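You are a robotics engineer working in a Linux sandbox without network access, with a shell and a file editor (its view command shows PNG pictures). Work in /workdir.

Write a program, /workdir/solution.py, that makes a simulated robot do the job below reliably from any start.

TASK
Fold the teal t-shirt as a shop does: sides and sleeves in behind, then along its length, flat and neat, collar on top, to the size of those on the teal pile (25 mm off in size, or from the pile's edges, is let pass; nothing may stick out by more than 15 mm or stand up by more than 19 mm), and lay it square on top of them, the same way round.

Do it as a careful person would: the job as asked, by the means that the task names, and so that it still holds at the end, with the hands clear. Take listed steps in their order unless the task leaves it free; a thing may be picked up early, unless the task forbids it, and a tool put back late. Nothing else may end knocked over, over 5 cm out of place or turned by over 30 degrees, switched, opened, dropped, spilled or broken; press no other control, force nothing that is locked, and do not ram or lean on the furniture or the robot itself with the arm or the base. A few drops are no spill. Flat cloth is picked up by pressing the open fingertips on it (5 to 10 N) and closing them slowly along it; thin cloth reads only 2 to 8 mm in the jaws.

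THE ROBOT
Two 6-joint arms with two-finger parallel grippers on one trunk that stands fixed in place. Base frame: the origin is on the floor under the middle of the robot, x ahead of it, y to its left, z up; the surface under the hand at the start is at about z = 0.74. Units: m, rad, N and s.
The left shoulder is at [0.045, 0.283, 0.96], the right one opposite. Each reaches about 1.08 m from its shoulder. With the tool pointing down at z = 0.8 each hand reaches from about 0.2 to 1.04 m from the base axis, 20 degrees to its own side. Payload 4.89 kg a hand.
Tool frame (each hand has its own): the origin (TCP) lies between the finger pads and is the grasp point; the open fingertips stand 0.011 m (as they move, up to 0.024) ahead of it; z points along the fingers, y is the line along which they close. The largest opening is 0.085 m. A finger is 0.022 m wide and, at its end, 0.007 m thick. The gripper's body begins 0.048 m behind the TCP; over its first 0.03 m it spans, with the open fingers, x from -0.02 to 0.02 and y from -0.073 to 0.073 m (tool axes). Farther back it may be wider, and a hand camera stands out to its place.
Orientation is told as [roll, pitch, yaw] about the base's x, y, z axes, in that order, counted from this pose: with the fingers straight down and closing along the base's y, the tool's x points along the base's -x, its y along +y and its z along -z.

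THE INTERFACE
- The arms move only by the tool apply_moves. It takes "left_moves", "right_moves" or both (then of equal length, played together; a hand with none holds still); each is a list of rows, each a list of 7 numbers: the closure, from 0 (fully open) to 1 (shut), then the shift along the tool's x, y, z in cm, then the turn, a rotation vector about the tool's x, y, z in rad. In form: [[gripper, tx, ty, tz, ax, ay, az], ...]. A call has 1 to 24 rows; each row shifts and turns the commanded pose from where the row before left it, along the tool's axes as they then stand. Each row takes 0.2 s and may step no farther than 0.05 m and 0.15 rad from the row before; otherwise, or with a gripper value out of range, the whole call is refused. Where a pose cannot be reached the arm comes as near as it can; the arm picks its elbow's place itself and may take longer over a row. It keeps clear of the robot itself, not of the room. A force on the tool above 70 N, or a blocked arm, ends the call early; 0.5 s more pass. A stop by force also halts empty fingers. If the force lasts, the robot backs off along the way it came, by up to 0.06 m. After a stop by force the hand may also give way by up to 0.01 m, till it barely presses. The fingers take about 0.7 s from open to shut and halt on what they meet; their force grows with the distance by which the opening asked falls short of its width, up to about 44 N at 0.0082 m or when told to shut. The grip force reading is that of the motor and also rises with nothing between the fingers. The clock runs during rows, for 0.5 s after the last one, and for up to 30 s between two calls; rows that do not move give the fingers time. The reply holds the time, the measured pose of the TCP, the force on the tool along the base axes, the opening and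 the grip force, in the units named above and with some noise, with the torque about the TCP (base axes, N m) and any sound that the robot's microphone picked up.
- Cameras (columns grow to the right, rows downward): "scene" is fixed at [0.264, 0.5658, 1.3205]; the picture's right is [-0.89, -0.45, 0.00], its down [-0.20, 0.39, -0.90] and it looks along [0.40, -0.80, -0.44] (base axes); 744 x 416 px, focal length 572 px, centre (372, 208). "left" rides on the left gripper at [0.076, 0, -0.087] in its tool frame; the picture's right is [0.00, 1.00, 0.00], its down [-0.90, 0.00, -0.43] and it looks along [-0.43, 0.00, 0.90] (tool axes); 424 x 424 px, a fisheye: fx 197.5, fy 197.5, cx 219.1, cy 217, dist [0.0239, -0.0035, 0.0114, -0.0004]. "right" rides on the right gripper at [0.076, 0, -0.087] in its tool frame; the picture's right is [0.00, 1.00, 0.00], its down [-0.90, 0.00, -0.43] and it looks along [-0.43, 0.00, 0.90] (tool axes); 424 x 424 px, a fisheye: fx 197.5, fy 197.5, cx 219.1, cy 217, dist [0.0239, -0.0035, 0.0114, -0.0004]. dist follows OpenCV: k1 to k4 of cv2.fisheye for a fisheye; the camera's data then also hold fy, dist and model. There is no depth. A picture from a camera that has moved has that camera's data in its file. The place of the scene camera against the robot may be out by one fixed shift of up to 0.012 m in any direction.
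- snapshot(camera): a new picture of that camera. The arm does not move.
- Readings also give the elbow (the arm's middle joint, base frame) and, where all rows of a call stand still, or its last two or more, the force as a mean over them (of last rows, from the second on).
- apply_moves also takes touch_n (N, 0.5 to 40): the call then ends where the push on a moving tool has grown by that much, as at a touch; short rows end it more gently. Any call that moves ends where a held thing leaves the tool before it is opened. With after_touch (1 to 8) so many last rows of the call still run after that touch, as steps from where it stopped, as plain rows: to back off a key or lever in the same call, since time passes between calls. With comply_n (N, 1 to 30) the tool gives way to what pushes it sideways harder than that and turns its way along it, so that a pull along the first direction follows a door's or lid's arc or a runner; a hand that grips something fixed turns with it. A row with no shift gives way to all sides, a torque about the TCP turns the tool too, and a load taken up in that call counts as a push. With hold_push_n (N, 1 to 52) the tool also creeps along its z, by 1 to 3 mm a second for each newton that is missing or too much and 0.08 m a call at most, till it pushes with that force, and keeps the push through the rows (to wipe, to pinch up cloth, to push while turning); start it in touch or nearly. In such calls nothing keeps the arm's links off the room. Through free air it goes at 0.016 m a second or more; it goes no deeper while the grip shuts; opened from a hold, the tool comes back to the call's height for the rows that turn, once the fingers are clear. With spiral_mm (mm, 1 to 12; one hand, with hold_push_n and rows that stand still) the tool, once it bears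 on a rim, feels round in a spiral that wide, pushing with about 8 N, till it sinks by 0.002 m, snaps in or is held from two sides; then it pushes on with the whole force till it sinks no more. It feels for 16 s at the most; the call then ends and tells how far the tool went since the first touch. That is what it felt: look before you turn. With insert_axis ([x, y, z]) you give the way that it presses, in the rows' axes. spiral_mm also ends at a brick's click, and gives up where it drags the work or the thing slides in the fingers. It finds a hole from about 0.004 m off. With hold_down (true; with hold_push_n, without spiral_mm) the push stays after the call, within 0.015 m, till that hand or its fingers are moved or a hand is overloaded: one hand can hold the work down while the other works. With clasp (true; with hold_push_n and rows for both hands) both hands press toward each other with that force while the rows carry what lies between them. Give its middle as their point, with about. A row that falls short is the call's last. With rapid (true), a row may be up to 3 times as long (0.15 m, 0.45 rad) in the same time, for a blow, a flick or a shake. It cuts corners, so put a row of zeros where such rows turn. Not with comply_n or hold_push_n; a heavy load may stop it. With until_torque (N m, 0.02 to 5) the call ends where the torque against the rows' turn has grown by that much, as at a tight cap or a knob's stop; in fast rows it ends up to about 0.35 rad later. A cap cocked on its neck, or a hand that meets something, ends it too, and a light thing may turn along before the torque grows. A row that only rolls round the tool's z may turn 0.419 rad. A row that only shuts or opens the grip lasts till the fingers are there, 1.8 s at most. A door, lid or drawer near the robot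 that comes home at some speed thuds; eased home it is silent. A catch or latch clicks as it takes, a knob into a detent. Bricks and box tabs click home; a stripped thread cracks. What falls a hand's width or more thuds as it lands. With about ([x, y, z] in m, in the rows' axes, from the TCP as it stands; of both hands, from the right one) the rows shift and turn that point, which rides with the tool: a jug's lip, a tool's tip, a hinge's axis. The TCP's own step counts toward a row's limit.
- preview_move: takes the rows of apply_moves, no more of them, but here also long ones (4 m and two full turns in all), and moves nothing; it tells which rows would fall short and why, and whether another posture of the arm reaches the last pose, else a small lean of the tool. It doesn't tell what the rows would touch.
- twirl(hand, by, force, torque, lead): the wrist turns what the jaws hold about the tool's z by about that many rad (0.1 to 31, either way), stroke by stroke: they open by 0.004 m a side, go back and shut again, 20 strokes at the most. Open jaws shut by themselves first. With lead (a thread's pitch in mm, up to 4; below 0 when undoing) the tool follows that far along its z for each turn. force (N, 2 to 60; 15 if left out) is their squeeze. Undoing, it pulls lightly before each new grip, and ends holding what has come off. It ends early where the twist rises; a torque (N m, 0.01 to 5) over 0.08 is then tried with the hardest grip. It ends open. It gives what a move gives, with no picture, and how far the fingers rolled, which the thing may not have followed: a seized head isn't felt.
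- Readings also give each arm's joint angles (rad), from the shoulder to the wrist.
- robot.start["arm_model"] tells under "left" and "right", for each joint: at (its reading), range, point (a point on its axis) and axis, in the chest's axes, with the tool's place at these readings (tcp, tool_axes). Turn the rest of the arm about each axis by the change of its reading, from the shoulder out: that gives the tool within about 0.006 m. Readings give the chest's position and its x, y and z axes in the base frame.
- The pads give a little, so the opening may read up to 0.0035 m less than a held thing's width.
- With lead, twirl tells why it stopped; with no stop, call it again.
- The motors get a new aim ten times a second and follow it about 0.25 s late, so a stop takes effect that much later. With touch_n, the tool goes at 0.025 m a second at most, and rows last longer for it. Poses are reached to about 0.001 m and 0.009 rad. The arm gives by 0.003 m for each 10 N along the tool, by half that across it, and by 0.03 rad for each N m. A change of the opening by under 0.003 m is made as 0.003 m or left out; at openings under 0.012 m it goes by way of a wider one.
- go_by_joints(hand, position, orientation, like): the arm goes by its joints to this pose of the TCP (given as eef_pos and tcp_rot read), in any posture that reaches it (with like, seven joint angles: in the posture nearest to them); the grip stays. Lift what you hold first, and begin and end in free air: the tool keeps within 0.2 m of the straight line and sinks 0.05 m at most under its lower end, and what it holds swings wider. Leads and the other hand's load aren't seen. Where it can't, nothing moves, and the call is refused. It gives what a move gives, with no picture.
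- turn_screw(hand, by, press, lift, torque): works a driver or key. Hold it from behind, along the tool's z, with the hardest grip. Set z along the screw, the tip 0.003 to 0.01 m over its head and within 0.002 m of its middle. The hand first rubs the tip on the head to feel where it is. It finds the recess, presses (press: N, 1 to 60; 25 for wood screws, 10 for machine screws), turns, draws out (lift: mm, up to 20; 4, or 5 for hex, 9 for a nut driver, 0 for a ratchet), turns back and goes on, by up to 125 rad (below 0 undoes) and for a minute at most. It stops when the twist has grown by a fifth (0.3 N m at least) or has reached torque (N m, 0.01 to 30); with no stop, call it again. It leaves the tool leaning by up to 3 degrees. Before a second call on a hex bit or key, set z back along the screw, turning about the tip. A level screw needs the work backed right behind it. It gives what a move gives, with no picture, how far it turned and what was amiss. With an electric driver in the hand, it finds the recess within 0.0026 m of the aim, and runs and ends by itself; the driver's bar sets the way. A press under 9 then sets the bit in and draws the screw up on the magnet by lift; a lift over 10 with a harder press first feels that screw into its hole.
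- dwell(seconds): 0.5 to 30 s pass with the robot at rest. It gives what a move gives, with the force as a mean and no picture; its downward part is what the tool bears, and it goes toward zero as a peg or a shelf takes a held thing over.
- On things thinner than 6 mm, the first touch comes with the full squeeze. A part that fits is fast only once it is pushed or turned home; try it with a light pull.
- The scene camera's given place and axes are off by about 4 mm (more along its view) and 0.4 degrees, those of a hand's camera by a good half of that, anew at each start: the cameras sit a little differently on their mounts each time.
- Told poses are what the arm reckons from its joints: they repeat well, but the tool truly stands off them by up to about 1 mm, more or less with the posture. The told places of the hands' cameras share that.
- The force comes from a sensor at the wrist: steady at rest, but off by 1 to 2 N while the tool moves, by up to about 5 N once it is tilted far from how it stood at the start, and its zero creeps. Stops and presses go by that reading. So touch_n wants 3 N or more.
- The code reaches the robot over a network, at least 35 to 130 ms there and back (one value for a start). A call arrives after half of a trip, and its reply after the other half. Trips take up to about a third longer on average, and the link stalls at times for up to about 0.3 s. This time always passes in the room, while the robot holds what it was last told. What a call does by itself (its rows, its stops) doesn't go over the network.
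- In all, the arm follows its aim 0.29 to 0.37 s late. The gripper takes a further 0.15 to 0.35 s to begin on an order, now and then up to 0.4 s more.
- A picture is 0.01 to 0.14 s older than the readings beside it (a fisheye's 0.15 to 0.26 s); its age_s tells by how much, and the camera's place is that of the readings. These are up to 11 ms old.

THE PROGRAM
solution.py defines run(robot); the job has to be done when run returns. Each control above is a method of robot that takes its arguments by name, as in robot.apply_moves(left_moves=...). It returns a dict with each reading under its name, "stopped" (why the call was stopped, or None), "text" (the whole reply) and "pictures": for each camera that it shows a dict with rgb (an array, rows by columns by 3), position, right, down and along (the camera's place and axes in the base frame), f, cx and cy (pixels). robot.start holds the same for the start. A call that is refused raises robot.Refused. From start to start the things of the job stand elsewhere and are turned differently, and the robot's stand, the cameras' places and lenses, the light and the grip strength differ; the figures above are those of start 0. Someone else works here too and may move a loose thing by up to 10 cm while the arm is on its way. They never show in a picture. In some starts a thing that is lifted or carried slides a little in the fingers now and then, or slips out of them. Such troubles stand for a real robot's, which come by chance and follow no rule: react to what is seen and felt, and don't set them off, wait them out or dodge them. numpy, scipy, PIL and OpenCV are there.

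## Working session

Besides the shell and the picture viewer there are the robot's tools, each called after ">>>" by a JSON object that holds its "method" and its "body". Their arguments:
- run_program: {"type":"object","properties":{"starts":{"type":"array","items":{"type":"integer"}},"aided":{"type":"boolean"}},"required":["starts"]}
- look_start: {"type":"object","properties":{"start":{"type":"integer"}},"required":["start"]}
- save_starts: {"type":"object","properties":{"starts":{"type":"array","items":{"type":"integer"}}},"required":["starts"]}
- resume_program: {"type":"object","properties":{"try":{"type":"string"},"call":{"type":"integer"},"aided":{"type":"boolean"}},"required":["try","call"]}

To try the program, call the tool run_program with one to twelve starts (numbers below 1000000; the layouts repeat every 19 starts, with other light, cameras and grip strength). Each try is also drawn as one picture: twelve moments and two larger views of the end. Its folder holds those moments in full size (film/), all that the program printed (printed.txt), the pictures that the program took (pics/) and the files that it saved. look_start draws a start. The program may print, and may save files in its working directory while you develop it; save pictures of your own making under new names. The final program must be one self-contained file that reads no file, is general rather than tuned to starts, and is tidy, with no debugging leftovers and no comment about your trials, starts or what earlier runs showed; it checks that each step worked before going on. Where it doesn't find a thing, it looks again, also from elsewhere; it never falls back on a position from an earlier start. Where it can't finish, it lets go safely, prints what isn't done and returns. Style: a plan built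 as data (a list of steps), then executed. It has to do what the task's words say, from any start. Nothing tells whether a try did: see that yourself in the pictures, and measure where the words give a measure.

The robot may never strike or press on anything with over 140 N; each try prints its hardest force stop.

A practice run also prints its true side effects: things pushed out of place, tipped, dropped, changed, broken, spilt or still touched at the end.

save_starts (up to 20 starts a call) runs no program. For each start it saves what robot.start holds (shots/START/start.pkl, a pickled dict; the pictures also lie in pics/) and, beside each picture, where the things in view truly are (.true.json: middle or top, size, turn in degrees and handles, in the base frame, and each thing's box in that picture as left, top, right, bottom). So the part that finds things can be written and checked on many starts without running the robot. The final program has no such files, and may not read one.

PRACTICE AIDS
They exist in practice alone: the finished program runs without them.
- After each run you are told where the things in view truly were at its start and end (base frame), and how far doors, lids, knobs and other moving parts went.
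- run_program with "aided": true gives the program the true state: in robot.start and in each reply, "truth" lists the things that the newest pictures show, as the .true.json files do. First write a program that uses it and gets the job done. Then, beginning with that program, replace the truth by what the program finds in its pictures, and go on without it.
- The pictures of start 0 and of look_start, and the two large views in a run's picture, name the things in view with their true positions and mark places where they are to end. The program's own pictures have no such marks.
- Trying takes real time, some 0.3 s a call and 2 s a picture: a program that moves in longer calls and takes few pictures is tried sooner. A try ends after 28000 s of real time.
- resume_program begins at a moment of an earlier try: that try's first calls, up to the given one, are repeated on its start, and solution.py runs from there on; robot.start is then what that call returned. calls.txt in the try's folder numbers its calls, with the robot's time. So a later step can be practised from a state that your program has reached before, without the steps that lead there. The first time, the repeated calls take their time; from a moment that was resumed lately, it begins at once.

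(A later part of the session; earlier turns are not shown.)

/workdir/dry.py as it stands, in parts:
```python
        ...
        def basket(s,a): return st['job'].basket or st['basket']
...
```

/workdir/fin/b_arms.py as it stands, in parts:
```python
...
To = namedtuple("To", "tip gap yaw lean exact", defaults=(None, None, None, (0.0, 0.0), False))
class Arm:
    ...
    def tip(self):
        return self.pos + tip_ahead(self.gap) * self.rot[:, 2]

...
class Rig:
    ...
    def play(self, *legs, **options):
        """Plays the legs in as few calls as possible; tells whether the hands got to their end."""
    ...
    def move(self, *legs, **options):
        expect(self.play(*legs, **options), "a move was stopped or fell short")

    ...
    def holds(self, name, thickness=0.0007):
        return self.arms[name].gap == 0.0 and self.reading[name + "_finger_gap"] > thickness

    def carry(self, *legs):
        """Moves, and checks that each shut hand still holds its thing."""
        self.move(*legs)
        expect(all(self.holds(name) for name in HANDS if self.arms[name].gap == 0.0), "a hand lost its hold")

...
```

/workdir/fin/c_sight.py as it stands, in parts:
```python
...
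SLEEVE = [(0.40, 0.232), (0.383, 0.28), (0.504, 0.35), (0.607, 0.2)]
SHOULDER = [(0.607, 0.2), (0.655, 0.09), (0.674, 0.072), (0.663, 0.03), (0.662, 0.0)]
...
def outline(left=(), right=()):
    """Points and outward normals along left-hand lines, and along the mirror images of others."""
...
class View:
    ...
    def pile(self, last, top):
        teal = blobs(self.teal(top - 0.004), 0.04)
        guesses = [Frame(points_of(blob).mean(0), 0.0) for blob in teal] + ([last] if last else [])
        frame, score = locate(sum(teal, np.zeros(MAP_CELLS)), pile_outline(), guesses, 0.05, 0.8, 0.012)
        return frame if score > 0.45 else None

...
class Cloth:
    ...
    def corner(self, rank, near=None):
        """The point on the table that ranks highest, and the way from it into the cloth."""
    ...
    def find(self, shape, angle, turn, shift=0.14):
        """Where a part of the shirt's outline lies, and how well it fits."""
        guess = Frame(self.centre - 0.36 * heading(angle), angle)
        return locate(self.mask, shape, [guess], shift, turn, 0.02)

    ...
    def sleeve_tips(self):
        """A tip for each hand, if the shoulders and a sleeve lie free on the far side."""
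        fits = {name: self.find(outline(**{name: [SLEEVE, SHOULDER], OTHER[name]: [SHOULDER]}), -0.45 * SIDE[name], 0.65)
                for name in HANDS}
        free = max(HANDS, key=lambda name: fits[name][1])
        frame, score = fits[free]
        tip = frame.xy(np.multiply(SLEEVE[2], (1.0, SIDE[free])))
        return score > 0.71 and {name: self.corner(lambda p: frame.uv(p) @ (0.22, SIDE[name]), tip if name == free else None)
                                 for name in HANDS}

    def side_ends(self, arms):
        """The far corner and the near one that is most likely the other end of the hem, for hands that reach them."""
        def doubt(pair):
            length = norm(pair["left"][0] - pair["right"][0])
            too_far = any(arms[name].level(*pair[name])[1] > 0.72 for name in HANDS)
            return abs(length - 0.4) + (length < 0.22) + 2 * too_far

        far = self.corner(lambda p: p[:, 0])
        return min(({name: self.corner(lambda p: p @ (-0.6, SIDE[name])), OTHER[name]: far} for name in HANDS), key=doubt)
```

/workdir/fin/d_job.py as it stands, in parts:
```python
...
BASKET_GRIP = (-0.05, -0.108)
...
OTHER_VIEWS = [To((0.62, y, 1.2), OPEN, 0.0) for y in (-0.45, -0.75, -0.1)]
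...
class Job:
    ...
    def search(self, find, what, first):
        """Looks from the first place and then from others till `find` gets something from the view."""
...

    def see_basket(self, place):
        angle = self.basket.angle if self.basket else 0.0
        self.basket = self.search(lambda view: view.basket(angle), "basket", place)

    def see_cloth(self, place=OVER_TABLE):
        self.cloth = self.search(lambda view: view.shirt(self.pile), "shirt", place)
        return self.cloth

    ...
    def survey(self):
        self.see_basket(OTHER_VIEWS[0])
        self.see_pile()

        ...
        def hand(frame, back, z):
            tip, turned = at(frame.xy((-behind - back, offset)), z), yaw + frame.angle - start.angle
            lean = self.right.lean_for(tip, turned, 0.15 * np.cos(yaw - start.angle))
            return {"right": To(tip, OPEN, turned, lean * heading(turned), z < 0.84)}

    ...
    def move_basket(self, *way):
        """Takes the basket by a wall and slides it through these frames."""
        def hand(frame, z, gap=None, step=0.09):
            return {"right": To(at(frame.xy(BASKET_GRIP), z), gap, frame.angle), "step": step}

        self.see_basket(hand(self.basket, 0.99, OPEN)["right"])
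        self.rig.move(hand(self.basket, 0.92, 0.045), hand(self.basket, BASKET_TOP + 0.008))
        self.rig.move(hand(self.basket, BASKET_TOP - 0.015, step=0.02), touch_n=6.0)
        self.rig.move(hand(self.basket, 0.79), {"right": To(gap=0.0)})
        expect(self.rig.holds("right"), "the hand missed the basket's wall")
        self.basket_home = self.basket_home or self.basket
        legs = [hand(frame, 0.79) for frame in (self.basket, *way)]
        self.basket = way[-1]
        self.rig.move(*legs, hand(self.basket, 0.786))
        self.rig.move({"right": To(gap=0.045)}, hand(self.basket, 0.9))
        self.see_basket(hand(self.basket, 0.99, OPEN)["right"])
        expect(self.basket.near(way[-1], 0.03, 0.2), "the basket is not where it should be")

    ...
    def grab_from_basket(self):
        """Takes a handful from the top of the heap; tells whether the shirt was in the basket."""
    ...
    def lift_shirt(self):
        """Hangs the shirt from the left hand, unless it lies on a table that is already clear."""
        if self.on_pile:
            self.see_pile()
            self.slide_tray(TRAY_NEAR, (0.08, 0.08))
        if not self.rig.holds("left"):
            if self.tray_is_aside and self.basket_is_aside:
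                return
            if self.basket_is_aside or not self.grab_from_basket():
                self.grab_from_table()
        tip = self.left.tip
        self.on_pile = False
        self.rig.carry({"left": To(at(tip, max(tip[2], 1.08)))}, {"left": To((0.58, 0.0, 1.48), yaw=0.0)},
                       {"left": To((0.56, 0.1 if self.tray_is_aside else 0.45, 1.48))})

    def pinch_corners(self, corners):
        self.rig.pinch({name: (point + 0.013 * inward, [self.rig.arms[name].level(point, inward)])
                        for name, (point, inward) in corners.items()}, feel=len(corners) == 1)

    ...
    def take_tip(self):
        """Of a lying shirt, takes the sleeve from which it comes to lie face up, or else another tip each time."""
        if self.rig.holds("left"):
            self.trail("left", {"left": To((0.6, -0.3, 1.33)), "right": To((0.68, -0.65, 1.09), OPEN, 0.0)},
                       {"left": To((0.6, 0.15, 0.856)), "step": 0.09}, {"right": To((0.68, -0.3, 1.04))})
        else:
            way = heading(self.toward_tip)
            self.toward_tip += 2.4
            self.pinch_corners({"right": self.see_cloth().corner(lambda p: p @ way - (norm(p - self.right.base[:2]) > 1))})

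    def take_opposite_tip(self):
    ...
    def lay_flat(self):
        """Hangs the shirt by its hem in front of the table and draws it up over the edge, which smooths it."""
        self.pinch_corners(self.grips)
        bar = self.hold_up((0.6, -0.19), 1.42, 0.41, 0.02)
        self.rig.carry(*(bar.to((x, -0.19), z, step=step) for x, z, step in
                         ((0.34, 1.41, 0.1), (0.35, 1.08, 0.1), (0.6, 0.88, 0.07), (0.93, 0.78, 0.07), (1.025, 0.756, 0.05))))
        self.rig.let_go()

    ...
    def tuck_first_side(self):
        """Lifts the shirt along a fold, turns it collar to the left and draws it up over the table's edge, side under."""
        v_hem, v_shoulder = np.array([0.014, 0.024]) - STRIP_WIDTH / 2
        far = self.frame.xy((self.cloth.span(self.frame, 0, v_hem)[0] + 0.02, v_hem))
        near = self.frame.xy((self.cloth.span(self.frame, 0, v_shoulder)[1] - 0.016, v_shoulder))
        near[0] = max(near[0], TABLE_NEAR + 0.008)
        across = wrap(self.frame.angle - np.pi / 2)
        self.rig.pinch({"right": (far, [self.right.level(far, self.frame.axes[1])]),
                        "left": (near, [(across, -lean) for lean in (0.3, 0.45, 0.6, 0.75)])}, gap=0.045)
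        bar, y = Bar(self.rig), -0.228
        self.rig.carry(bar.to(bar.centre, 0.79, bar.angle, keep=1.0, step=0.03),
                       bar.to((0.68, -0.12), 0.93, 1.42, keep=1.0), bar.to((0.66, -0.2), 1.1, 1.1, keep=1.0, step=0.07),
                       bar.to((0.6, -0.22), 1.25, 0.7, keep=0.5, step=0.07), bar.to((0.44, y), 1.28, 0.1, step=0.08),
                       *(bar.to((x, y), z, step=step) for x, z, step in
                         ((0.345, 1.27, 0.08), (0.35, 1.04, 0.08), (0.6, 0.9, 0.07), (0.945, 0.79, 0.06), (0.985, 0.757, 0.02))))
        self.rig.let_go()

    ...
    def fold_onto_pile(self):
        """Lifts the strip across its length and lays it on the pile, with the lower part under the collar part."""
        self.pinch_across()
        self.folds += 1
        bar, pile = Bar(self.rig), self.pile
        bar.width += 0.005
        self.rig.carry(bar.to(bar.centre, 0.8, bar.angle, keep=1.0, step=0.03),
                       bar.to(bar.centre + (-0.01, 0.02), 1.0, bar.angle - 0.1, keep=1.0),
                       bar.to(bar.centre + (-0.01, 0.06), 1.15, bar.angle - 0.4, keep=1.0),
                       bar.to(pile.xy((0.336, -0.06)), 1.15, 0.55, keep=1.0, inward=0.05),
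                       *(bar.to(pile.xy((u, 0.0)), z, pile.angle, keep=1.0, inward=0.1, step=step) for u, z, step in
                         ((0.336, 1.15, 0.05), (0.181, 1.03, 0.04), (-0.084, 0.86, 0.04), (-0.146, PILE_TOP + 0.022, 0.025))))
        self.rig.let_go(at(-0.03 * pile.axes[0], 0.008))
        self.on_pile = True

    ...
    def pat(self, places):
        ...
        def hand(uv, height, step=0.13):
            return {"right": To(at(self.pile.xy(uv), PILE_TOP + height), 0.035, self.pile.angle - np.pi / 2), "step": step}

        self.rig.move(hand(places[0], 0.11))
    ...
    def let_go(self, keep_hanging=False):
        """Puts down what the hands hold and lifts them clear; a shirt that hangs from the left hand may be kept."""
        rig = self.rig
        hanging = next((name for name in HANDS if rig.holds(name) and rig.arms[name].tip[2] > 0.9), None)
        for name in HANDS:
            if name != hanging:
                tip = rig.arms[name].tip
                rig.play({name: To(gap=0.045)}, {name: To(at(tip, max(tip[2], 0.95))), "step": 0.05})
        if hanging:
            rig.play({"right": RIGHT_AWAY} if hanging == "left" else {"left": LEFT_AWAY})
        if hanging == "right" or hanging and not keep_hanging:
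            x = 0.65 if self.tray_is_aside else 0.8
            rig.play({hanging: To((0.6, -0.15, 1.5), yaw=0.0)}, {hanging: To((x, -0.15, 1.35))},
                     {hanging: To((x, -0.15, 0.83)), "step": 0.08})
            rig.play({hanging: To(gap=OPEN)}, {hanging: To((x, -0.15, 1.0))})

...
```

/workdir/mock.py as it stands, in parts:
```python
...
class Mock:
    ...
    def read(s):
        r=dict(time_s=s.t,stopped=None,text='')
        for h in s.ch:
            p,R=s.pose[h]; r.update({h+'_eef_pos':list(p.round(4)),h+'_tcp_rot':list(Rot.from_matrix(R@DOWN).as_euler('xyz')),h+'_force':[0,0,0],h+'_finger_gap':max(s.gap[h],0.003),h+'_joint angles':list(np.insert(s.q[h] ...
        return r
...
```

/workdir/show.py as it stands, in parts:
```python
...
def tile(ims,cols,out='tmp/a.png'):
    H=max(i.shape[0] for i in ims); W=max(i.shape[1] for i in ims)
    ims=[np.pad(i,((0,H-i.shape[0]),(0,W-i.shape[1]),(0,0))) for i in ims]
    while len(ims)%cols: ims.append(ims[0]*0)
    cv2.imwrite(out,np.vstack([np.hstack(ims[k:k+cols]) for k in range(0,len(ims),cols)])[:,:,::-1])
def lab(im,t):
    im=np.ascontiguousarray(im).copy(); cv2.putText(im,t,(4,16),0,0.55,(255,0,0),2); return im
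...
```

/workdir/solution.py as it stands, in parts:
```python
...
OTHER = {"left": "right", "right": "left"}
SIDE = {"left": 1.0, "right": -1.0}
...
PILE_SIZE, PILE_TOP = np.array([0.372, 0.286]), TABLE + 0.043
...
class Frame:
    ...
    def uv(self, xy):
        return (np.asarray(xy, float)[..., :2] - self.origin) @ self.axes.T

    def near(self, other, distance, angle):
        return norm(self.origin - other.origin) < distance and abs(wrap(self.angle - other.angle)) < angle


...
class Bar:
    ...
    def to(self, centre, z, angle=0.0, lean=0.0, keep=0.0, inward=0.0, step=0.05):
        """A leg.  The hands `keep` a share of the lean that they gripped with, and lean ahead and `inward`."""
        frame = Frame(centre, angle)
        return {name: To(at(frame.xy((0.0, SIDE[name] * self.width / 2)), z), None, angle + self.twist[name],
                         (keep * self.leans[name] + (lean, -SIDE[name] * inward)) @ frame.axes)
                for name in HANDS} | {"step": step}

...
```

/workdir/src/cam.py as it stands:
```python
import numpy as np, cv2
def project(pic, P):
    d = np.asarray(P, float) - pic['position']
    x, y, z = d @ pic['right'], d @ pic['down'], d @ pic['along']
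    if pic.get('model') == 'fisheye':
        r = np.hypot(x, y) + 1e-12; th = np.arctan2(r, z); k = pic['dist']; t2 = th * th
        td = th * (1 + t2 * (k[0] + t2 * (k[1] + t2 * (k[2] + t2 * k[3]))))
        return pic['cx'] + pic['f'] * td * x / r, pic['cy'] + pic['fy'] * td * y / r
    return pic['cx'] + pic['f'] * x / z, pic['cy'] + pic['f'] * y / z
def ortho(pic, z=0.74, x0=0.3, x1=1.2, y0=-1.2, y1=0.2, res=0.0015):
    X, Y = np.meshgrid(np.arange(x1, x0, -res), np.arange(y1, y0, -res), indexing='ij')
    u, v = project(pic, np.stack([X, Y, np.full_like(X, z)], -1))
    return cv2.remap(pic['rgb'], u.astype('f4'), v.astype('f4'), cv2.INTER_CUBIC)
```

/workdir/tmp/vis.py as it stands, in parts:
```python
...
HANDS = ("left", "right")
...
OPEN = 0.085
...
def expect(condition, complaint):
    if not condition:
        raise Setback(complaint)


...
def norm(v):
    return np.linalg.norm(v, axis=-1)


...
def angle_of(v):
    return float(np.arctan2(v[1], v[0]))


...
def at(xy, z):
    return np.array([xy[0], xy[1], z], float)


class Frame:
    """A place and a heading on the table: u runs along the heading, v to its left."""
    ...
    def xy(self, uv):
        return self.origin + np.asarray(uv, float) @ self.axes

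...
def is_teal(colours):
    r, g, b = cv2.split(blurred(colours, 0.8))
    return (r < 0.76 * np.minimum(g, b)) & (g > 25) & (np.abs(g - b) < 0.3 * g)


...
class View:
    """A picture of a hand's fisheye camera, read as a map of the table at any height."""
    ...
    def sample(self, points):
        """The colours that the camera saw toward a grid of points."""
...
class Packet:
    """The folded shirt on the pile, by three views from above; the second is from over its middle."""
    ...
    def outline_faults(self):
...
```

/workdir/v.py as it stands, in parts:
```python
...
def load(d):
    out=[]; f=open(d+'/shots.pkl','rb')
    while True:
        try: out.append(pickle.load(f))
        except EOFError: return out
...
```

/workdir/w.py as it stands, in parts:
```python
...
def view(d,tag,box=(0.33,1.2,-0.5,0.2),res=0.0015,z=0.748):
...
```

```bash
cd /workdir; cp -r fin tmp/fin_031; python3 - <<'EOF'
p='fin/d_job.py'; s=open(p).read()
def rep(a,b):
    global s
    assert s.count(a)==1,(s.count(a),a); s=s.replace(a,b)
rep('''    def see_basket(self, place):
        angle = self.basket.angle if self.basket else 0.0
        self.basket = self.search(lambda view: view.basket(angle), "basket", place)
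''','''    def see_basket(self):
        angle = self.basket.angle if self.basket else 0.0
        above = To(at(self.basket.xy(BASKET_GRIP), 0.99), OPEN, angle) if self.basket else OTHER_VIEWS[0]
        self.basket = self.search(lambda view: view.basket(angle), "basket", above)
''')
rep('self.see_basket(OTHER_VIEWS[0])','self.see_basket()')
rep('''        self.see_basket(hand(self.basket, 0.99, OPEN)["right"])
        self.rig.move(hand(self.basket, 0.92, 0.045)''','''        self.see_basket()
        self.rig.move(hand(self.basket, 0.92, 0.045)''')
rep('''        self.rig.move(hand(self.basket, 0.79), {"right": To(gap=0.0)})
        expect(self.rig.holds("right"), "the hand missed the basket's wall")
        self.basket_home = self.basket_home or self.basket
        legs = [hand(frame, 0.79) for frame in (self.basket, *way)]
        self.basket = way[-1]
        self.rig.move(*legs, hand(self.basket, 0.786))
        self.rig.move({"right": To(gap=0.045)}, hand(self.basket, 0.9))
        self.see_basket(hand(self.basket, 0.99, OPEN)["right"])
''','''        self.rig.carry(hand(self.basket, 0.79), {"right": To(gap=0.0)})
        self.basket_home = self.basket_home or self.basket
        self.rig.play(*(hand(frame, 0.79) for frame in (self.basket, *way)), hand(way[-1], 0.786))
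        self.basket = Frame(Frame(self.right.tip, self.right.yaw).xy(np.negative(BASKET_GRIP)), self.right.yaw)
        self.rig.move({"right": To(gap=0.045)}, hand(self.basket, 0.9))
        self.see_basket()
''')
rep('''            if self.basket_is_aside or not self.grab_from_basket():''','''            if norm(self.basket.origin - self.left.base[:2]) > 0.85 or not self.grab_from_basket():''')
rep('''        for name in HANDS:
            if name != hanging:''','''        for name in sorted(HANDS, key=lambda name: -rig.arms[name].tip[0]):
            if name != hanging:''')
open(p,'w').write(s)
p='fin/b_arms.py'; s=open(p).read()
rep('''for name in HANDS if self.arms[name].gap == 0.0), "a hand lost its hold")''','''for name in HANDS if self.arms[name].gap == 0.0), "a shut hand holds nothing")''')
open(p,'w').write(s)
EOF
cat dry.py | head -70; ./mk x1; python3 dry.py 7 2>&1 | tail -8; awk 'length>120{print FILENAME": "FNR": "length}' fin/[abcd]_*.py
```

```text
import sys,os; from mock import *; from v import load
import cv2
def dry(start,**over):
    g={}; exec(open('solution.py').read(),g); G=type('G',(),{})(); G.__dict__=g; r=Mock(start); r.start['truth']=[]
    g['log']=lambda *a:(print(*a) if a[0] in('SETBACK',) or 'Trace' in str(a[0]) else None)
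    conf=g['configure']; g['configure']=lambda *a:(conf(*a),g.update(over),g['DEV'].update(limit=900))
    import json,glob; T={}
    for f in glob.glob(f'runs/004_start{start or 1}/shots.pkl'):
        for p,TT in load(os.path.dirname(f))[0]: T.update({t['name']:t for t in TT})
    F=lambda n:G.Frame(T[n]['centre'],np.radians(T[n]['yaw']+90)); st=dict(tray=F('uniform tray'),basket=F('laundry basket'),job=None)
    old={t:p for t,p,_,_ in load('runs/007_start5') if p['rgb'].shape[1]==424}
    def poly(P): return cv2.fillPoly(np.zeros(G.MAP_CELLS,'u1'),[G.cells_of(np.array(P))[:,::-1].astype('i4')],1)>0
    half=np.array(G.HEM+G.FLANK+G.SLEEVE+G.SHOULDER); whole=np.vstack([half,half[::-1]*[1,-1]])
    init=G.Job.__init__
    def I(s,rb): init(s,rb); st['job']=s
    G.Job.__init__=I
    class Fake(G.View):
        def basket(s,a): return st['job'].basket or st['basket']
        def pile(s,last=None,z=0): return st['job'].pile or st['tray']
        def tray(s,p): return p
        def teal(s,z):
            tag=G.DEV['tag']; W=1; w=G.STRIP_WIDTH
            if tag=='lift_shirt' and st['job'].folds: return np.zeros(G.MAP_CELLS,bool)
            if tag=='lift_shirt': return G.covered_by(st['basket'],(0.2,0.16))
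            m=dict(take_tip='drag1',take_opposite_tip='drag2',see_sleeves='laid0',see_hem='laid1').get(tag)
            if m: return G.View.teal.__get__(real(old[m]))(z)
            if tag in('see_outline','pat_flat'): return G.covered_by(st['job'].pile,G.PILE_SIZE)
            if tag=='see_flat': f=G.Frame((1.04,-0.19 if W>0 else -0.15),np.pi); return poly(f.xy(whole))&~G.covered_by(G.Frame(f.xy((0.463,0)),0),(0.02,0.1))
            P=whole.copy(); h=w/2
            if tag=='see_first_side': P[:,1]=np.maximum(P[:,1],-h) if W>0 else np.minimum(P[:,1],h); return poly(G.Frame((0.998-h if W>0 else 0.44+h,-0.55),np.pi/2).xy(P))
            P[:,1]=np.clip(P[:,1],-h,h); return poly(G.Frame((0.998-h,-0.55),np.pi/2).xy(P))
    real=G.View; realteal=real.teal
    Fake.teal.__globals__
    def teal(s,z,f=Fake.teal):
        m=dict(take_tip='drag1',take_opposite_tip='drag2').get(G.DEV['tag'])
        if G.DEV['tag']=='free_hem': st['n']=st.get('n',0)+1; m=['laid1','laid0'][st['n']%2]
        return realteal(real(old[m]),z) if m else f(s,z)
    Fake.teal=teal; g['View']=Fake
    def rel(v,p):
        uv=np.random.default_rng(0).uniform(-1,1,(60000,2))*(0.178,0.135); return uv,0.02+0.012*np.sin(uv[:,0]*30)*np.cos(uv[:,1]*25)
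    g['relief']=rel
    am=r.apply_moves
    import io,contextlib
    def A(**k):
        b=io.StringIO()
        with contextlib.redirect_stdout(b): o=am(**k)
        if b.getvalue(): print(G.DEV['tag'],b.getvalue().strip())
        return o
    r.apply_moves=A; os.chdir('tmp'); g['run'](r); os.chdir('..'); os.remove('tmp/shots.pkl'); print('end',r.t)
if __name__=='__main__':
    for k in sys.argv[1:]: print('== start',k); dry(int(k))
fold_onto_pile t 145.9  [] 0 near 0.157 (0, ((0.79), (-0.25), (0.76)), ((0.95), (-0.25), (0.76)))
fold_onto_pile t 147.6  [] 0 near 0.160 (0, ((0.79), (-0.25), (0.83)), ((0.95), (-0.25), (0.83)))
fold_onto_pile t 149.7  [] 0 near 0.170 (0, ((0.79), (-0.25), (0.75)), ((0.96), (-0.25), (0.75)))
fold_onto_pile t 155.2  [] 0 near 0.134 (8, ((0.77), (-0.2), (1.06)), ((0.94), (-0.23), (1.06)))
fold_onto_pile t 157.9  [] 0 near 0.184 (7, ((0.4), (0.04), (0.85)), ((0.4), (-0.15), (0.86)))
fold_onto_pile t 158.8  [] 0 near 0.184 (0, ((0.37), (0.04), (0.83)), ((0.37), (-0.15), (0.83)))
fold_onto_pile t 160.3  [] 0 near 0.184 (1, ((0.34), (0.04), (0.83)), ((0.34), (-0.15), (0.84)))
end 278.90000000000026
fin/c_sight.py: 267: 121
fin/c_sight.py: 272: 125
fin/c_sight.py: 283: 122
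fin/d_job.py: 218: 123
fin/d_job.py: 259: 126
fin/d_job.py: 274: 122
fin/d_job.py: 287: 129
fin/d_job.py: 350: 126
fin/d_job.py: 366: 123
```

```bash
cd /workdir; python3 - <<'EOF'
def rep(a,b):
    global s
    assert s.count(a)==1,(s.count(a),a); s=s.replace(a,b)
p='fin/c_sight.py'; s=open(p).read()
rep('''        fits = {name: self.find(outline(**{name: [SLEEVE, SHOULDER], OTHER[name]: [SHOULDER]}), -0.45 * SIDE[name], 0.65)
                for name in HANDS}
''','''        shapes = {name: outline(**{name: [SLEEVE, SHOULDER], OTHER[name]: [SHOULDER]}) for name in HANDS}
        fits = {name: self.find(shapes[name], -0.45 * SIDE[name], 0.65) for name in HANDS}
''')
rep('''        tip = frame.xy(np.multiply(SLEEVE[2], (1.0, SIDE[free])))
        return score > 0.71 and {name: self.corner(lambda p: frame.uv(p) @ (0.22, SIDE[name]), tip if name == free else None)
                                 for name in HANDS}
''','''        near = {free: frame.xy(np.multiply(SLEEVE[2], (1.0, SIDE[free]))), OTHER[free]: None}
        return score > 0.71 and {name: self.corner(lambda p: frame.uv(p) @ (0.22, SIDE[name]), near[name])
                                 for name in HANDS}
''')
rep('''        return min(({name: self.corner(lambda p: p @ (-0.6, SIDE[name])), OTHER[name]: far} for name in HANDS), key=doubt)
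''','''        pairs = [{name: self.corner(lambda p: p @ (-0.6, SIDE[name])), OTHER[name]: far} for name in HANDS]
        return min(pairs, key=doubt)
''')
open(p,'w').write(s)
p='fin/d_job.py'; s=open(p).read()
rep('''            self.pinch_corners({"right": self.see_cloth().corner(lambda p: p @ way - (norm(p - self.right.base[:2]) > 1))})
''','''            corner = self.see_cloth().corner(lambda p: p @ way - (norm(p - self.right.base[:2]) > 1))
            self.pinch_corners({"right": corner})
''')
rep('''        self.rig.carry(*(bar.to((x, -0.19), z, step=step) for x, z, step in
                         ((0.34, 1.41, 0.1), (0.35, 1.08, 0.1), (0.6, 0.88, 0.07), (0.93, 0.78, 0.07), (1.025, 0.756, 0.05))))
''','''        way = (0.34, 1.41, 0.1), (0.35, 1.08, 0.1), (0.6, 0.88, 0.07), (0.93, 0.78, 0.07), (1.025, 0.756, 0.05)
        self.rig.carry(*(bar.to((x, -0.19), z, step=step) for x, z, step in way))
''')
rep('''        """Lifts the shirt along a fold, turns it collar to the left and draws it up over the table's edge, side under."""''',
'''        """Lifts the shirt along a fold, turns it collar left and draws it up over the table's edge, side under."""''')
rep('''        self.rig.carry(bar.to(bar.centre, 0.79, bar.angle, keep=1.0, step=0.03),
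                       bar.to((0.68, -0.12), 0.93, 1.42, keep=1.0), bar.to((0.66, -0.2), 1.1, 1.1, keep=1.0, step=0.07),
                       bar.to((0.6, -0.22), 1.25, 0.7, keep=0.5, step=0.07), bar.to((0.44, y), 1.28, 0.1, step=0.08),
                       *(bar.to((x, y), z, step=step) for x, z, step in
                         ((0.345, 1.27, 0.08), (0.35, 1.04, 0.08), (0.6, 0.9, 0.07), (0.945, 0.79, 0.06), (0.985, 0.757, 0.02))))
''','''        way = (0.345, 1.27, 0.08), (0.35, 1.04, 0.08), (0.6, 0.9, 0.07), (0.945, 0.79, 0.06), (0.985, 0.757, 0.02)
        self.rig.carry(bar.to(bar.centre, 0.79, bar.angle, keep=1.0, step=0.03),
                       bar.to((0.68, -0.12), 0.93, 1.42, keep=1.0),
                       bar.to((0.66, -0.2), 1.1, 1.1, keep=1.0, step=0.07),
                       bar.to((0.6, -0.22), 1.25, 0.7, keep=0.5, step=0.07),
                       bar.to((0.44, y), 1.28, 0.1, step=0.08),
                       *(bar.to((x, y), z, step=step) for x, z, step in way))
''')
rep('''        bar.width += 0.005
''','''        bar.width += 0.005
        way = (0.336, 1.15, 0.05), (0.181, 1.03, 0.04), (-0.084, 0.86, 0.04), (-0.146, PILE_TOP + 0.022, 0.025)
''')
rep('''                       *(bar.to(pile.xy((u, 0.0)), z, pile.angle, keep=1.0, inward=0.1, step=step) for u, z, step in
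                         ((0.336, 1.15, 0.05), (0.181, 1.03, 0.04), (-0.084, 0.86, 0.04), (-0.146, PILE_TOP + 0.022, 0.025))))
''','''                       *(bar.to(pile.xy((u, 0.0)), z, pile.angle, keep=1.0, inward=0.1, step=step)
                         for u, z, step in way))
''')
rep('''            return {"right": To(at(self.pile.xy(uv), PILE_TOP + height), 0.035, self.pile.angle - np.pi / 2), "step": step}
''','''            tip = at(self.pile.xy(uv), PILE_TOP + height)
            return {"right": To(tip, 0.035, self.pile.angle - np.pi / 2), "step": step}
''')
open(p,'w').write(s)
EOF
./mk x1; python3 dry.py 7 2>&1 | tail -2; awk 'length>120{print FILENAME": "FNR": "length}' fin/[abcd]_*.py; ./mk; python3 -m pyflakes solution.py 2>&1 | head; cat runs/031_start16/pics/004_right.json | head -c 900; ls runs/031_start16/pics | tail -12; head -5 runs/031_start16/calls.txt | cut -c1-200
```

```text
fold_onto_pile t 160.3  [] 0 near 0.184 (1, ((0.34), (0.04), (0.83)), ((0.34), (-0.15), (0.84)))
end 278.90000000000026
python3.13: No module named pyflakes
{"position": [0.5445, -0.7514, 1.2977], "right": [0.0013, 1.0, 0.0016], "down": [0.9028, -0.0019, 0.4302], "along": [0.4302, 0.0009, -0.9028], "f": 197.5, "cx": 219.1, "cy": 217.0, "fy": 197.5, "dist": [0.0239, -0.0035, 0.0114, -0.0004], "model": "fisheye", "age_s": 0.158}147_right.json
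147_right.png
161_right.json
161_right.png
163_right.json
163_right.png
165_right.json
165_right.png
167_right.json
167_right.png
175_right.json
175_right.png
1 1.7 s apply_moves
2 1.8 s snapshot
3 3.6 s apply_moves
4 3.7 s snapshot
5 5.4 s apply_moves
```

>>> {"method": "run_program", "body": {"starts": [40,41,42,43,44,45], "aided": false}}

```text
start 40: the program ran to its end; ended at 303 s after 149 calls; force stops 0; side effects: none; picture: runs/032_start40/film.png
truly, at the start (base frame, m): teal t-shirt middle [0.535, -0.02, 0.788], its own corners (two of the hem, then the upper outer ends) [[0.543, -0.114, 0.748], [0.516, -0.009, 0.746], [0.665, -0.101, 0.756], [0.475, -0.089, 0.745]], the middle of its top edge [0.568, 0.091, 0.748], 12% lying open; laundry basket middle [0.558, -0.012, 0.782], turned -90.0 degrees
truly, at the end (base frame, m): teal t-shirt middle [0.612, -0.763, 0.794], its own corners (two of the hem, then the upper outer ends) [[0.749, -0.694, 0.796], [0.731, -0.813, 0.788], [0.709, -0.771, 0.797], [0.709, -0.787, 0.801]], the middle of its top edge [0.804, -0.741, 0.785], 30% lying open
truly, parts that move: label roll turns from 0 (shut) to 360 (open) degrees: 0 at the start, 0 to 0 on the way, 0 at the end

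start 41: the program ran to its end; ended at 295 s after 143 calls; force stops 0; side effects: none; picture: runs/032_start41/film.png
truly, at the start (base frame, m): teal t-shirt middle [0.602, -0.025, 0.788], its own corners (two of the hem, then the upper outer ends) [[0.597, -0.119, 0.748], [0.585, -0.011, 0.746], [0.719, -0.123, 0.756], [0.533, -0.085, 0.745]], the middle of its top edge [0.651, 0.08, 0.748], 12% lying open; laundry basket middle [0.626, -0.02, 0.782], turned -99.0 degrees
truly, at the end (base frame, m): teal t-shirt middle [0.621, -0.792, 0.794], its own corners (two of the hem, then the upper outer ends) [[0.726, -0.722, 0.789], [0.75, -0.853, 0.788], [0.716, -0.791, 0.789], [0.702, -0.77, 0.799]], the middle of its top edge [0.814, -0.778, 0.771], 31% lying open
truly, parts that move: label roll turns from 0 (shut) to 360 (open) degrees: 0 at the start, 0 to 0 on the way, 0 at the end

start 42: the program ran to its end; ended at 317 s after 153 calls; force stops 0; side effects: none; picture: runs/032_start42/film.png
truly, at the start (base frame, m): teal t-shirt middle [0.558, -0.039, 0.788], its own corners (two of the hem, then the upper outer ends) [[0.57, -0.133, 0.748], [0.539, -0.029, 0.746], [0.691, -0.114, 0.756], [0.501, -0.111, 0.745]], the middle of its top edge [0.587, 0.073, 0.748], 12% lying open; laundry basket middle [0.58, -0.03, 0.782], turned -88.0 degrees
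truly, at the end (base frame, m): teal t-shirt middle [0.616, -0.796, 0.794], its own corners (two of the hem, then the upper outer ends) [[0.724, -0.71, 0.788], [0.739, -0.809, 0.787], [0.706, -0.783, 0.793], [0.688, -0.753, 0.799]], the middle of its top edge [0.803, -0.75, 0.785], 30% lying open
truly, parts that move: label roll turns from 0 (shut) to 360 (open) degrees: 0 at the start, 0 to 0 on the way, 0 at the end

start 43: the program ran to its end; ended at 334 s after 159 calls; force stops 0; side effects: none; picture: runs/032_start43/film.png
truly, at the start (base frame, m): teal t-shirt middle [0.595, -0.037, 0.788], its own corners (two of the hem, then the upper outer ends) [[0.606, -0.131, 0.748], [0.576, -0.027, 0.746], [0.727, -0.114, 0.756], [0.537, -0.108, 0.745]], the middle of its top edge [0.625, 0.075, 0.748], 12% lying open; laundry basket middle [0.617, -0.028, 0.782], turned -89.0 degrees
truly, at the end (base frame, m): teal t-shirt middle [0.633, -0.705, 0.795], its own corners (two of the hem, then the upper outer ends) [[0.747, -0.634, 0.789], [0.752, -0.773, 0.787], [0.735, -0.725, 0.796], [0.716, -0.684, 0.798]], the middle of its top edge [0.827, -0.71, 0.785], 31% lying open
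truly, parts that move: label roll turns from 0 (shut) to 360 (open) degrees: 0 at the start, 0 to 0 on the way, 0 at the end

start 44: the program ran to its end; ended at 430 s after 206 calls; force stops 0; side effects: none; picture: runs/032_start44/film.png
truly, at the start (base frame, m): teal t-shirt middle [0.599, -0.021, 0.788], its own corners (two of the hem, then the upper outer ends) [[0.615, -0.115, 0.748], [0.579, -0.012, 0.746], [0.736, -0.09, 0.756], [0.545, -0.096, 0.745]], the middle of its top edge [0.622, 0.092, 0.748], 12% lying open; laundry basket middle [0.621, -0.011, 0.782], turned -85.0 degrees
truly, at the end (base frame, m): teal t-shirt middle [0.63, -0.841, 0.794], its own corners (two of the hem, then the upper outer ends) [[0.754, -0.761, 0.788], [0.741, -0.9, 0.788], [0.73, -0.841, 0.793], [0.724, -0.815, 0.8]], the middle of its top edge [0.822, -0.822, 0.785], 31% lying open
truly, parts that move: label roll turns from 0 (shut) to 360 (open) degrees: 0 at the start, 0 to 0 on the way, 0 at the end
Could not make sure of the first side: a part of the first side sticks out.

start 45: the program ran to its end; ended at 340 s after 159 calls; force stops 0; side effects: none; picture: runs/032_start45/film.png
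truly, at the start (base frame, m): teal t-shirt middle [0.545, -0.04, 0.788], its own corners (two of the hem, then the upper outer ends) [[0.558, -0.133, 0.748], [0.525, -0.03, 0.746], [0.679, -0.112, 0.756], [0.489, -0.112, 0.745]], the middle of its top edge [0.571, 0.073, 0.748], 12% lying open; laundry basket middle [0.567, -0.03, 0.782], turned -87.0 degrees
truly, at the end (base frame, m): teal t-shirt middle [0.62, -0.826, 0.794], its own corners (two of the hem, then the upper outer ends) [[0.709, -0.776, 0.787], [0.766, -0.897, 0.787], [0.725, -0.836, 0.795], [0.715, -0.786, 0.8]], the middle of its top edge [0.808, -0.787, 0.785], 30% lying open
truly, parts that move: label roll turns from 0 (shut) to 360 (open) degrees: 0 at the start, 0 to 0 on the way, 0 at the end
```

```bash
cd /workdir; cp solution.py tmp/sol_032.py; ls runs/032_start40 runs/032_start40/film; ls runs/032_start40/pics | tr '\n' ' '
```

```text
runs/032_start40:
calls.txt
film
film.png
pics
printed.txt
solution.py

runs/032_start40/film:
00_0s.png
01_16s.png
02_38s.png
03_65s.png
04_84s.png
05_107s.png
06_121s.png
07_151s.png
08_179s.png
09_216s.png
10_259s.png
11_303s.png
000_left.json 000_left.png 000_right.json 000_right.png 000_scene.json 000_scene.png 002_right.json 002_right.png 004_right.json 004_right.png 007_right.json 007_right.png 014_right.json 014_right.png 022_right.json 022_right.png 024_left.json 024_left.png 029_right.json 029_right.png 038_right.json 038_right.png 041_right.json 041_right.png 050_left.json 050_left.png 064_right.json 064_right.png 077_right.json 077_right.png 089_right.json 089_right.png 101_right.json 101_right.png 111_right.json 111_right.png 113_right.json 113_right.png 120_right.json 120_right.png 132_right.json 132_right.png 134_right.json 134_right.png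 136_right.json 136_right.png 138_right.json 138_right.png 145_right.json 145_right.png 147_right.json 147_right.png 149_right.json 149_right.png 152_right.json 152_right.png 165_right.json 165_right.png 167_right.json 167_right.png 169_right.json 169_right.png 171_right.json 171_right.png 179_right.json 179_right.png 
```

View /workdir/runs/032_start40/film.png

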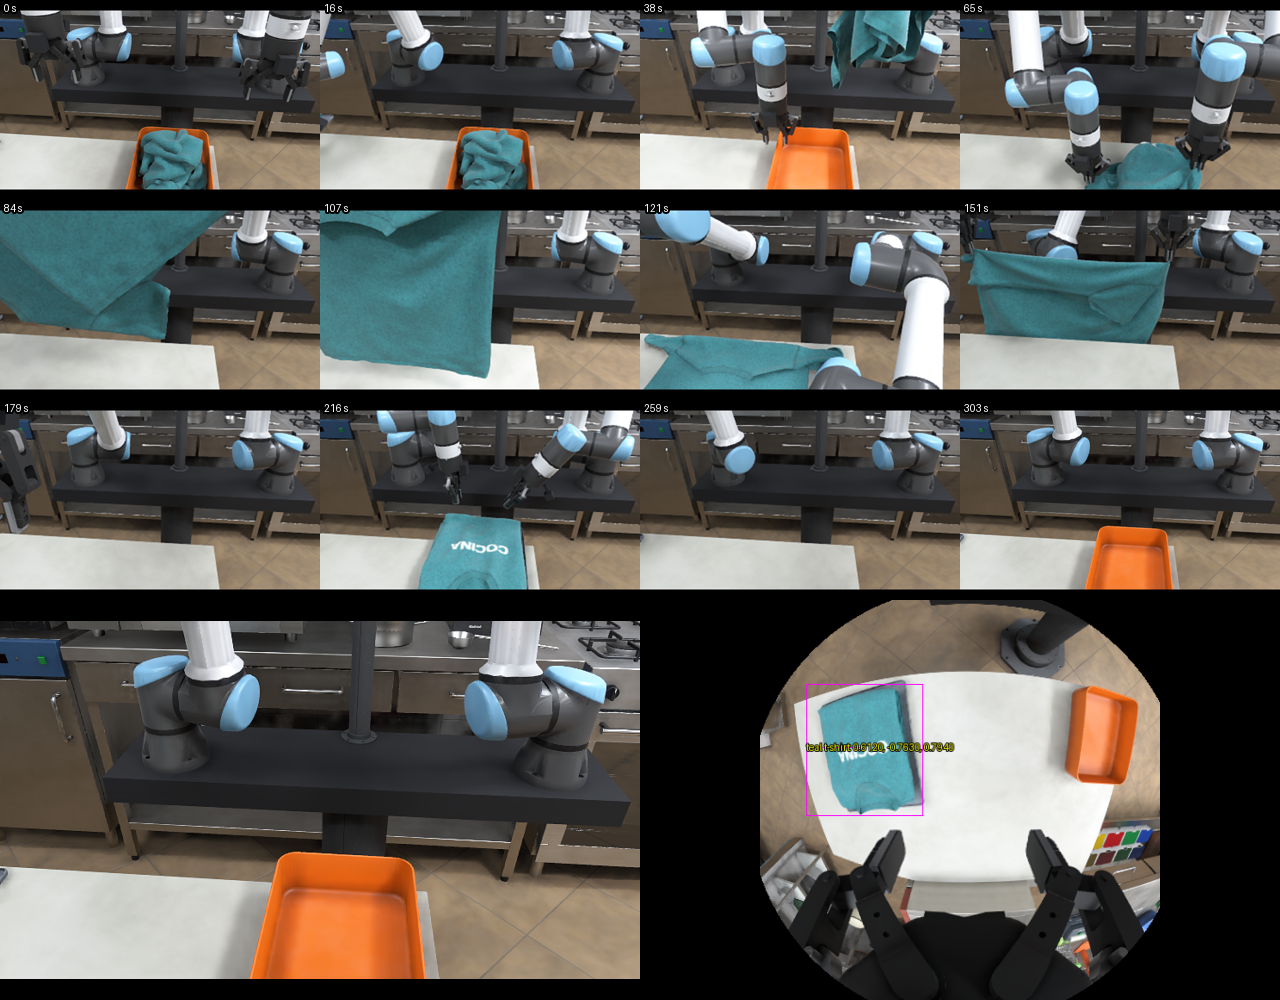

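```bash
cd /workdir; cat > fv.py <<'EOF'
"""fv.py RUN : measures the packet from the pics of a final-build run"""
import sys,glob,json,os; sys.path.insert(0,'tmp'); import vis as V, numpy as np, cv2
from PIL import Image
from show import tile,lab
def pics(d):
    o=[]
    for f in sorted(glob.glob(d+'/pics/*.json')):
        n,c=os.path.basename(f)[:-5].split('_')
        if c=='scene' or int(n)==0: continue
        p={k:(np.array(v) if isinstance(v,list) else v) for k,v in json.load(open(f)).items()}; p['rgb']=np.array(Image.open(f[:-5]+'.png').convert('RGB')); o.append((int(n),c,p))
    return sorted(o,key=lambda x:x[0])
def triples(P):
    T=[];i=0
    while i<len(P)-2:
        a,b,c=[P[i+k][2]['position'] for k in range(3)]
        if all(abs(q[2]-1.167)<0.012 for q in (a,b,c)) and abs(np.linalg.norm(a-c)-0.16)<0.01 and abs(np.linalg.norm(a-b)-0.1)<0.01: T.append(i); i+=3
        else: i+=1
    return T
def pile_of(P,i):
    a,b,c=[P[i+k][2]['position'][:2]+(0.076,0) for k in range(3)]; f=V.Frame((a+c)/2,V.angle_of(c-a)-np.pi/2); return V.Frame(f.xy((-0.03,0)),f.angle)
r=lambda a:(1000*np.ravel(a)).round().astype(int).tolist()
def draw(views,pile,k,name):
    res=0.001; uv=np.stack(np.mgrid[0.225:-0.225:-res,0.185:-0.185:-res],-1); xy=pile.xy(uv)
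    c=views[1].sample(np.dstack([xy,np.full(xy.shape[:2],V.PILE_TOP+0.015)])); m=V.is_teal(c); mu=np.median(c[m],0); o=np.clip((c-mu)*2.0+mu*150/mu[1],0,255).astype('u1')
    H=np.zeros(o.shape,'u1'); ij=np.rint((np.array([0.225,0.185])-k.uv)/res).astype(int); ok=((ij>=0)&(ij<o.shape[:2])).all(1)
    col=cv2.applyColorMap(np.clip(k.heights[ok]/0.05*255,0,255).astype('u1')[:,None],cv2.COLORMAP_JET)[:,0,::-1]; H[ij[ok,0],ij[ok,1]]=col; H=np.where(H.any(2,keepdims=True),H,cv2.dilate(H,np.ones((2,2))))
    for im in (o,H): cv2.rectangle(im,(185-143,225-186),(185+143,225+186),(255,0,0) if im is o else (255,255,255),1)
    return lab(o,name),lab(H,'0-50 lvl %d top %d'%(1000*k.level,1000*(k.level+k.rise)))
if __name__=='__main__':
    A,B,C=[],[],[]
    for d in sorted(sum((glob.glob(f'runs/{x}_start*') for x in sys.argv[1].split(',')),[])):
        P=pics(d); T=triples(P)
        for n,i in enumerate(T):
            pile=pile_of(P,i); views=[V.View(P[i+k][2]) for k in range(3)]; near=pile.origin[1]>-0.4
            if not(near or i==T[-1] or len(sys.argv)>2): continue
            k=V.Packet(views,pile)
            beyond=np.array([-k.outer.min(0),k.outer.max(0)])-V.PILE_SIZE/2; short=V.PILE_SIZE/2-np.percentile(k.uv[k.heights>k.level-0.013],(1,99),axis=0)*[[-1.],[1.]]-[(0.013,0.013),(0.04,0.013)]
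            rows=[k.outer[np.abs(k.outer[:,0]-u)<0.005,1] for u in np.arange(-0.15,0.15,0.01)]; sides=np.array([(-w.min(),w.max()) for w in rows if len(w)])
            print(d[5:],'call',P[i][0],'laid ' if near else 'final','beyond',r(beyond),'short',r(short),'out',r((sides-np.median(sides,0)).max(0)),'lvl',r(k.level),'rise',r(k.rise),k.outline_faults())
            o,H=draw(views,pile,k,d[5:]+(' laid' if near else ' final'))
            if near: first=o
            if i==T[-1]: A.append(first); B.append(o); C.append(H)
    tile(A+B+C,len(A))
EOF
cat show.py | head -12; python3 fv.py 032
```

```text
import sys,pickle,cv2,numpy as np; sys.path.insert(0,'src')
from cam import *
def tile(ims,cols,out='tmp/a.png'):
    H=max(i.shape[0] for i in ims); W=max(i.shape[1] for i in ims)
    ims=[np.pad(i,((0,H-i.shape[0]),(0,W-i.shape[1]),(0,0))) for i in ims]
    while len(ims)%cols: ims.append(ims[0]*0)
    cv2.imwrite(out,np.vstack([np.hstack(ims[k:k+cols]) for k in range(0,len(ims),cols)])[:,:,::-1])
def lab(im,t):
    im=np.ascontiguousarray(im).copy(); cv2.putText(im,t,(4,16),0,0.55,(255,0,0),2); return im
def marks(im,pic,T):
    t=T.get('teal t-shirt')
    if t:
032_start40 call 132 laid  beyond [7, 3, -1, 2] short [-2, -1, -16, -4] out [9, 2] lvl [19] rise [12] []
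032_start40 call 165 final beyond [5, 1, -10, 3] short [-10, -1, -3, -5] out [6, 3] lvl [19] rise [8] []
032_start41 call 125 laid  beyond [-7, -3, 3, 3] short [8, 5, -4, -6] out [6, 3] lvl [24] rise [15] []
032_start41 call 159 final beyond [7, 0, -10, 1] short [-10, 1, 3, -5] out [2, 4] lvl [19] rise [9] []
032_start42 call 126 laid  beyond [0, 4, -2, -1] short [-1, -7, -15, 0] out [6, 3] lvl [24] rise [21] []
032_start42 call 171 final beyond [2, -1, -6, 3] short [-5, -2, -2, -5] out [3, 3] lvl [22] rise [10] []
032_start43 call 121 laid  beyond [-1, -6, -1, 10] short [3, 5, -14, -10] out [3, 4] lvl [24] rise [19] []
032_start43 call 177 final beyond [4, 5, -7, 4] short [-9, -7, -7, -8] out [6, 4] lvl [21] rise [13] []
032_start44 call 196 laid  beyond [5, 5, 7, 5] short [-1, 1, 4, -5] out [7, 7] lvl [28] rise [10] []
032_start44 call 229 final beyond [10, 7, -7, 7] short [-13, -5, 5, -10] out [8, 4] lvl [22] rise [12] []
032_start45 call 133 laid  beyond [7, -6, -3, 12] short [-2, 10, 2, -5] out [3, 4] lvl [25] rise [16] []
032_start45 call 177 final beyond [4, 4, -10, 4] short [-5, -4, 12, -5] out [6, 5] lvl [21] rise [9] []
```

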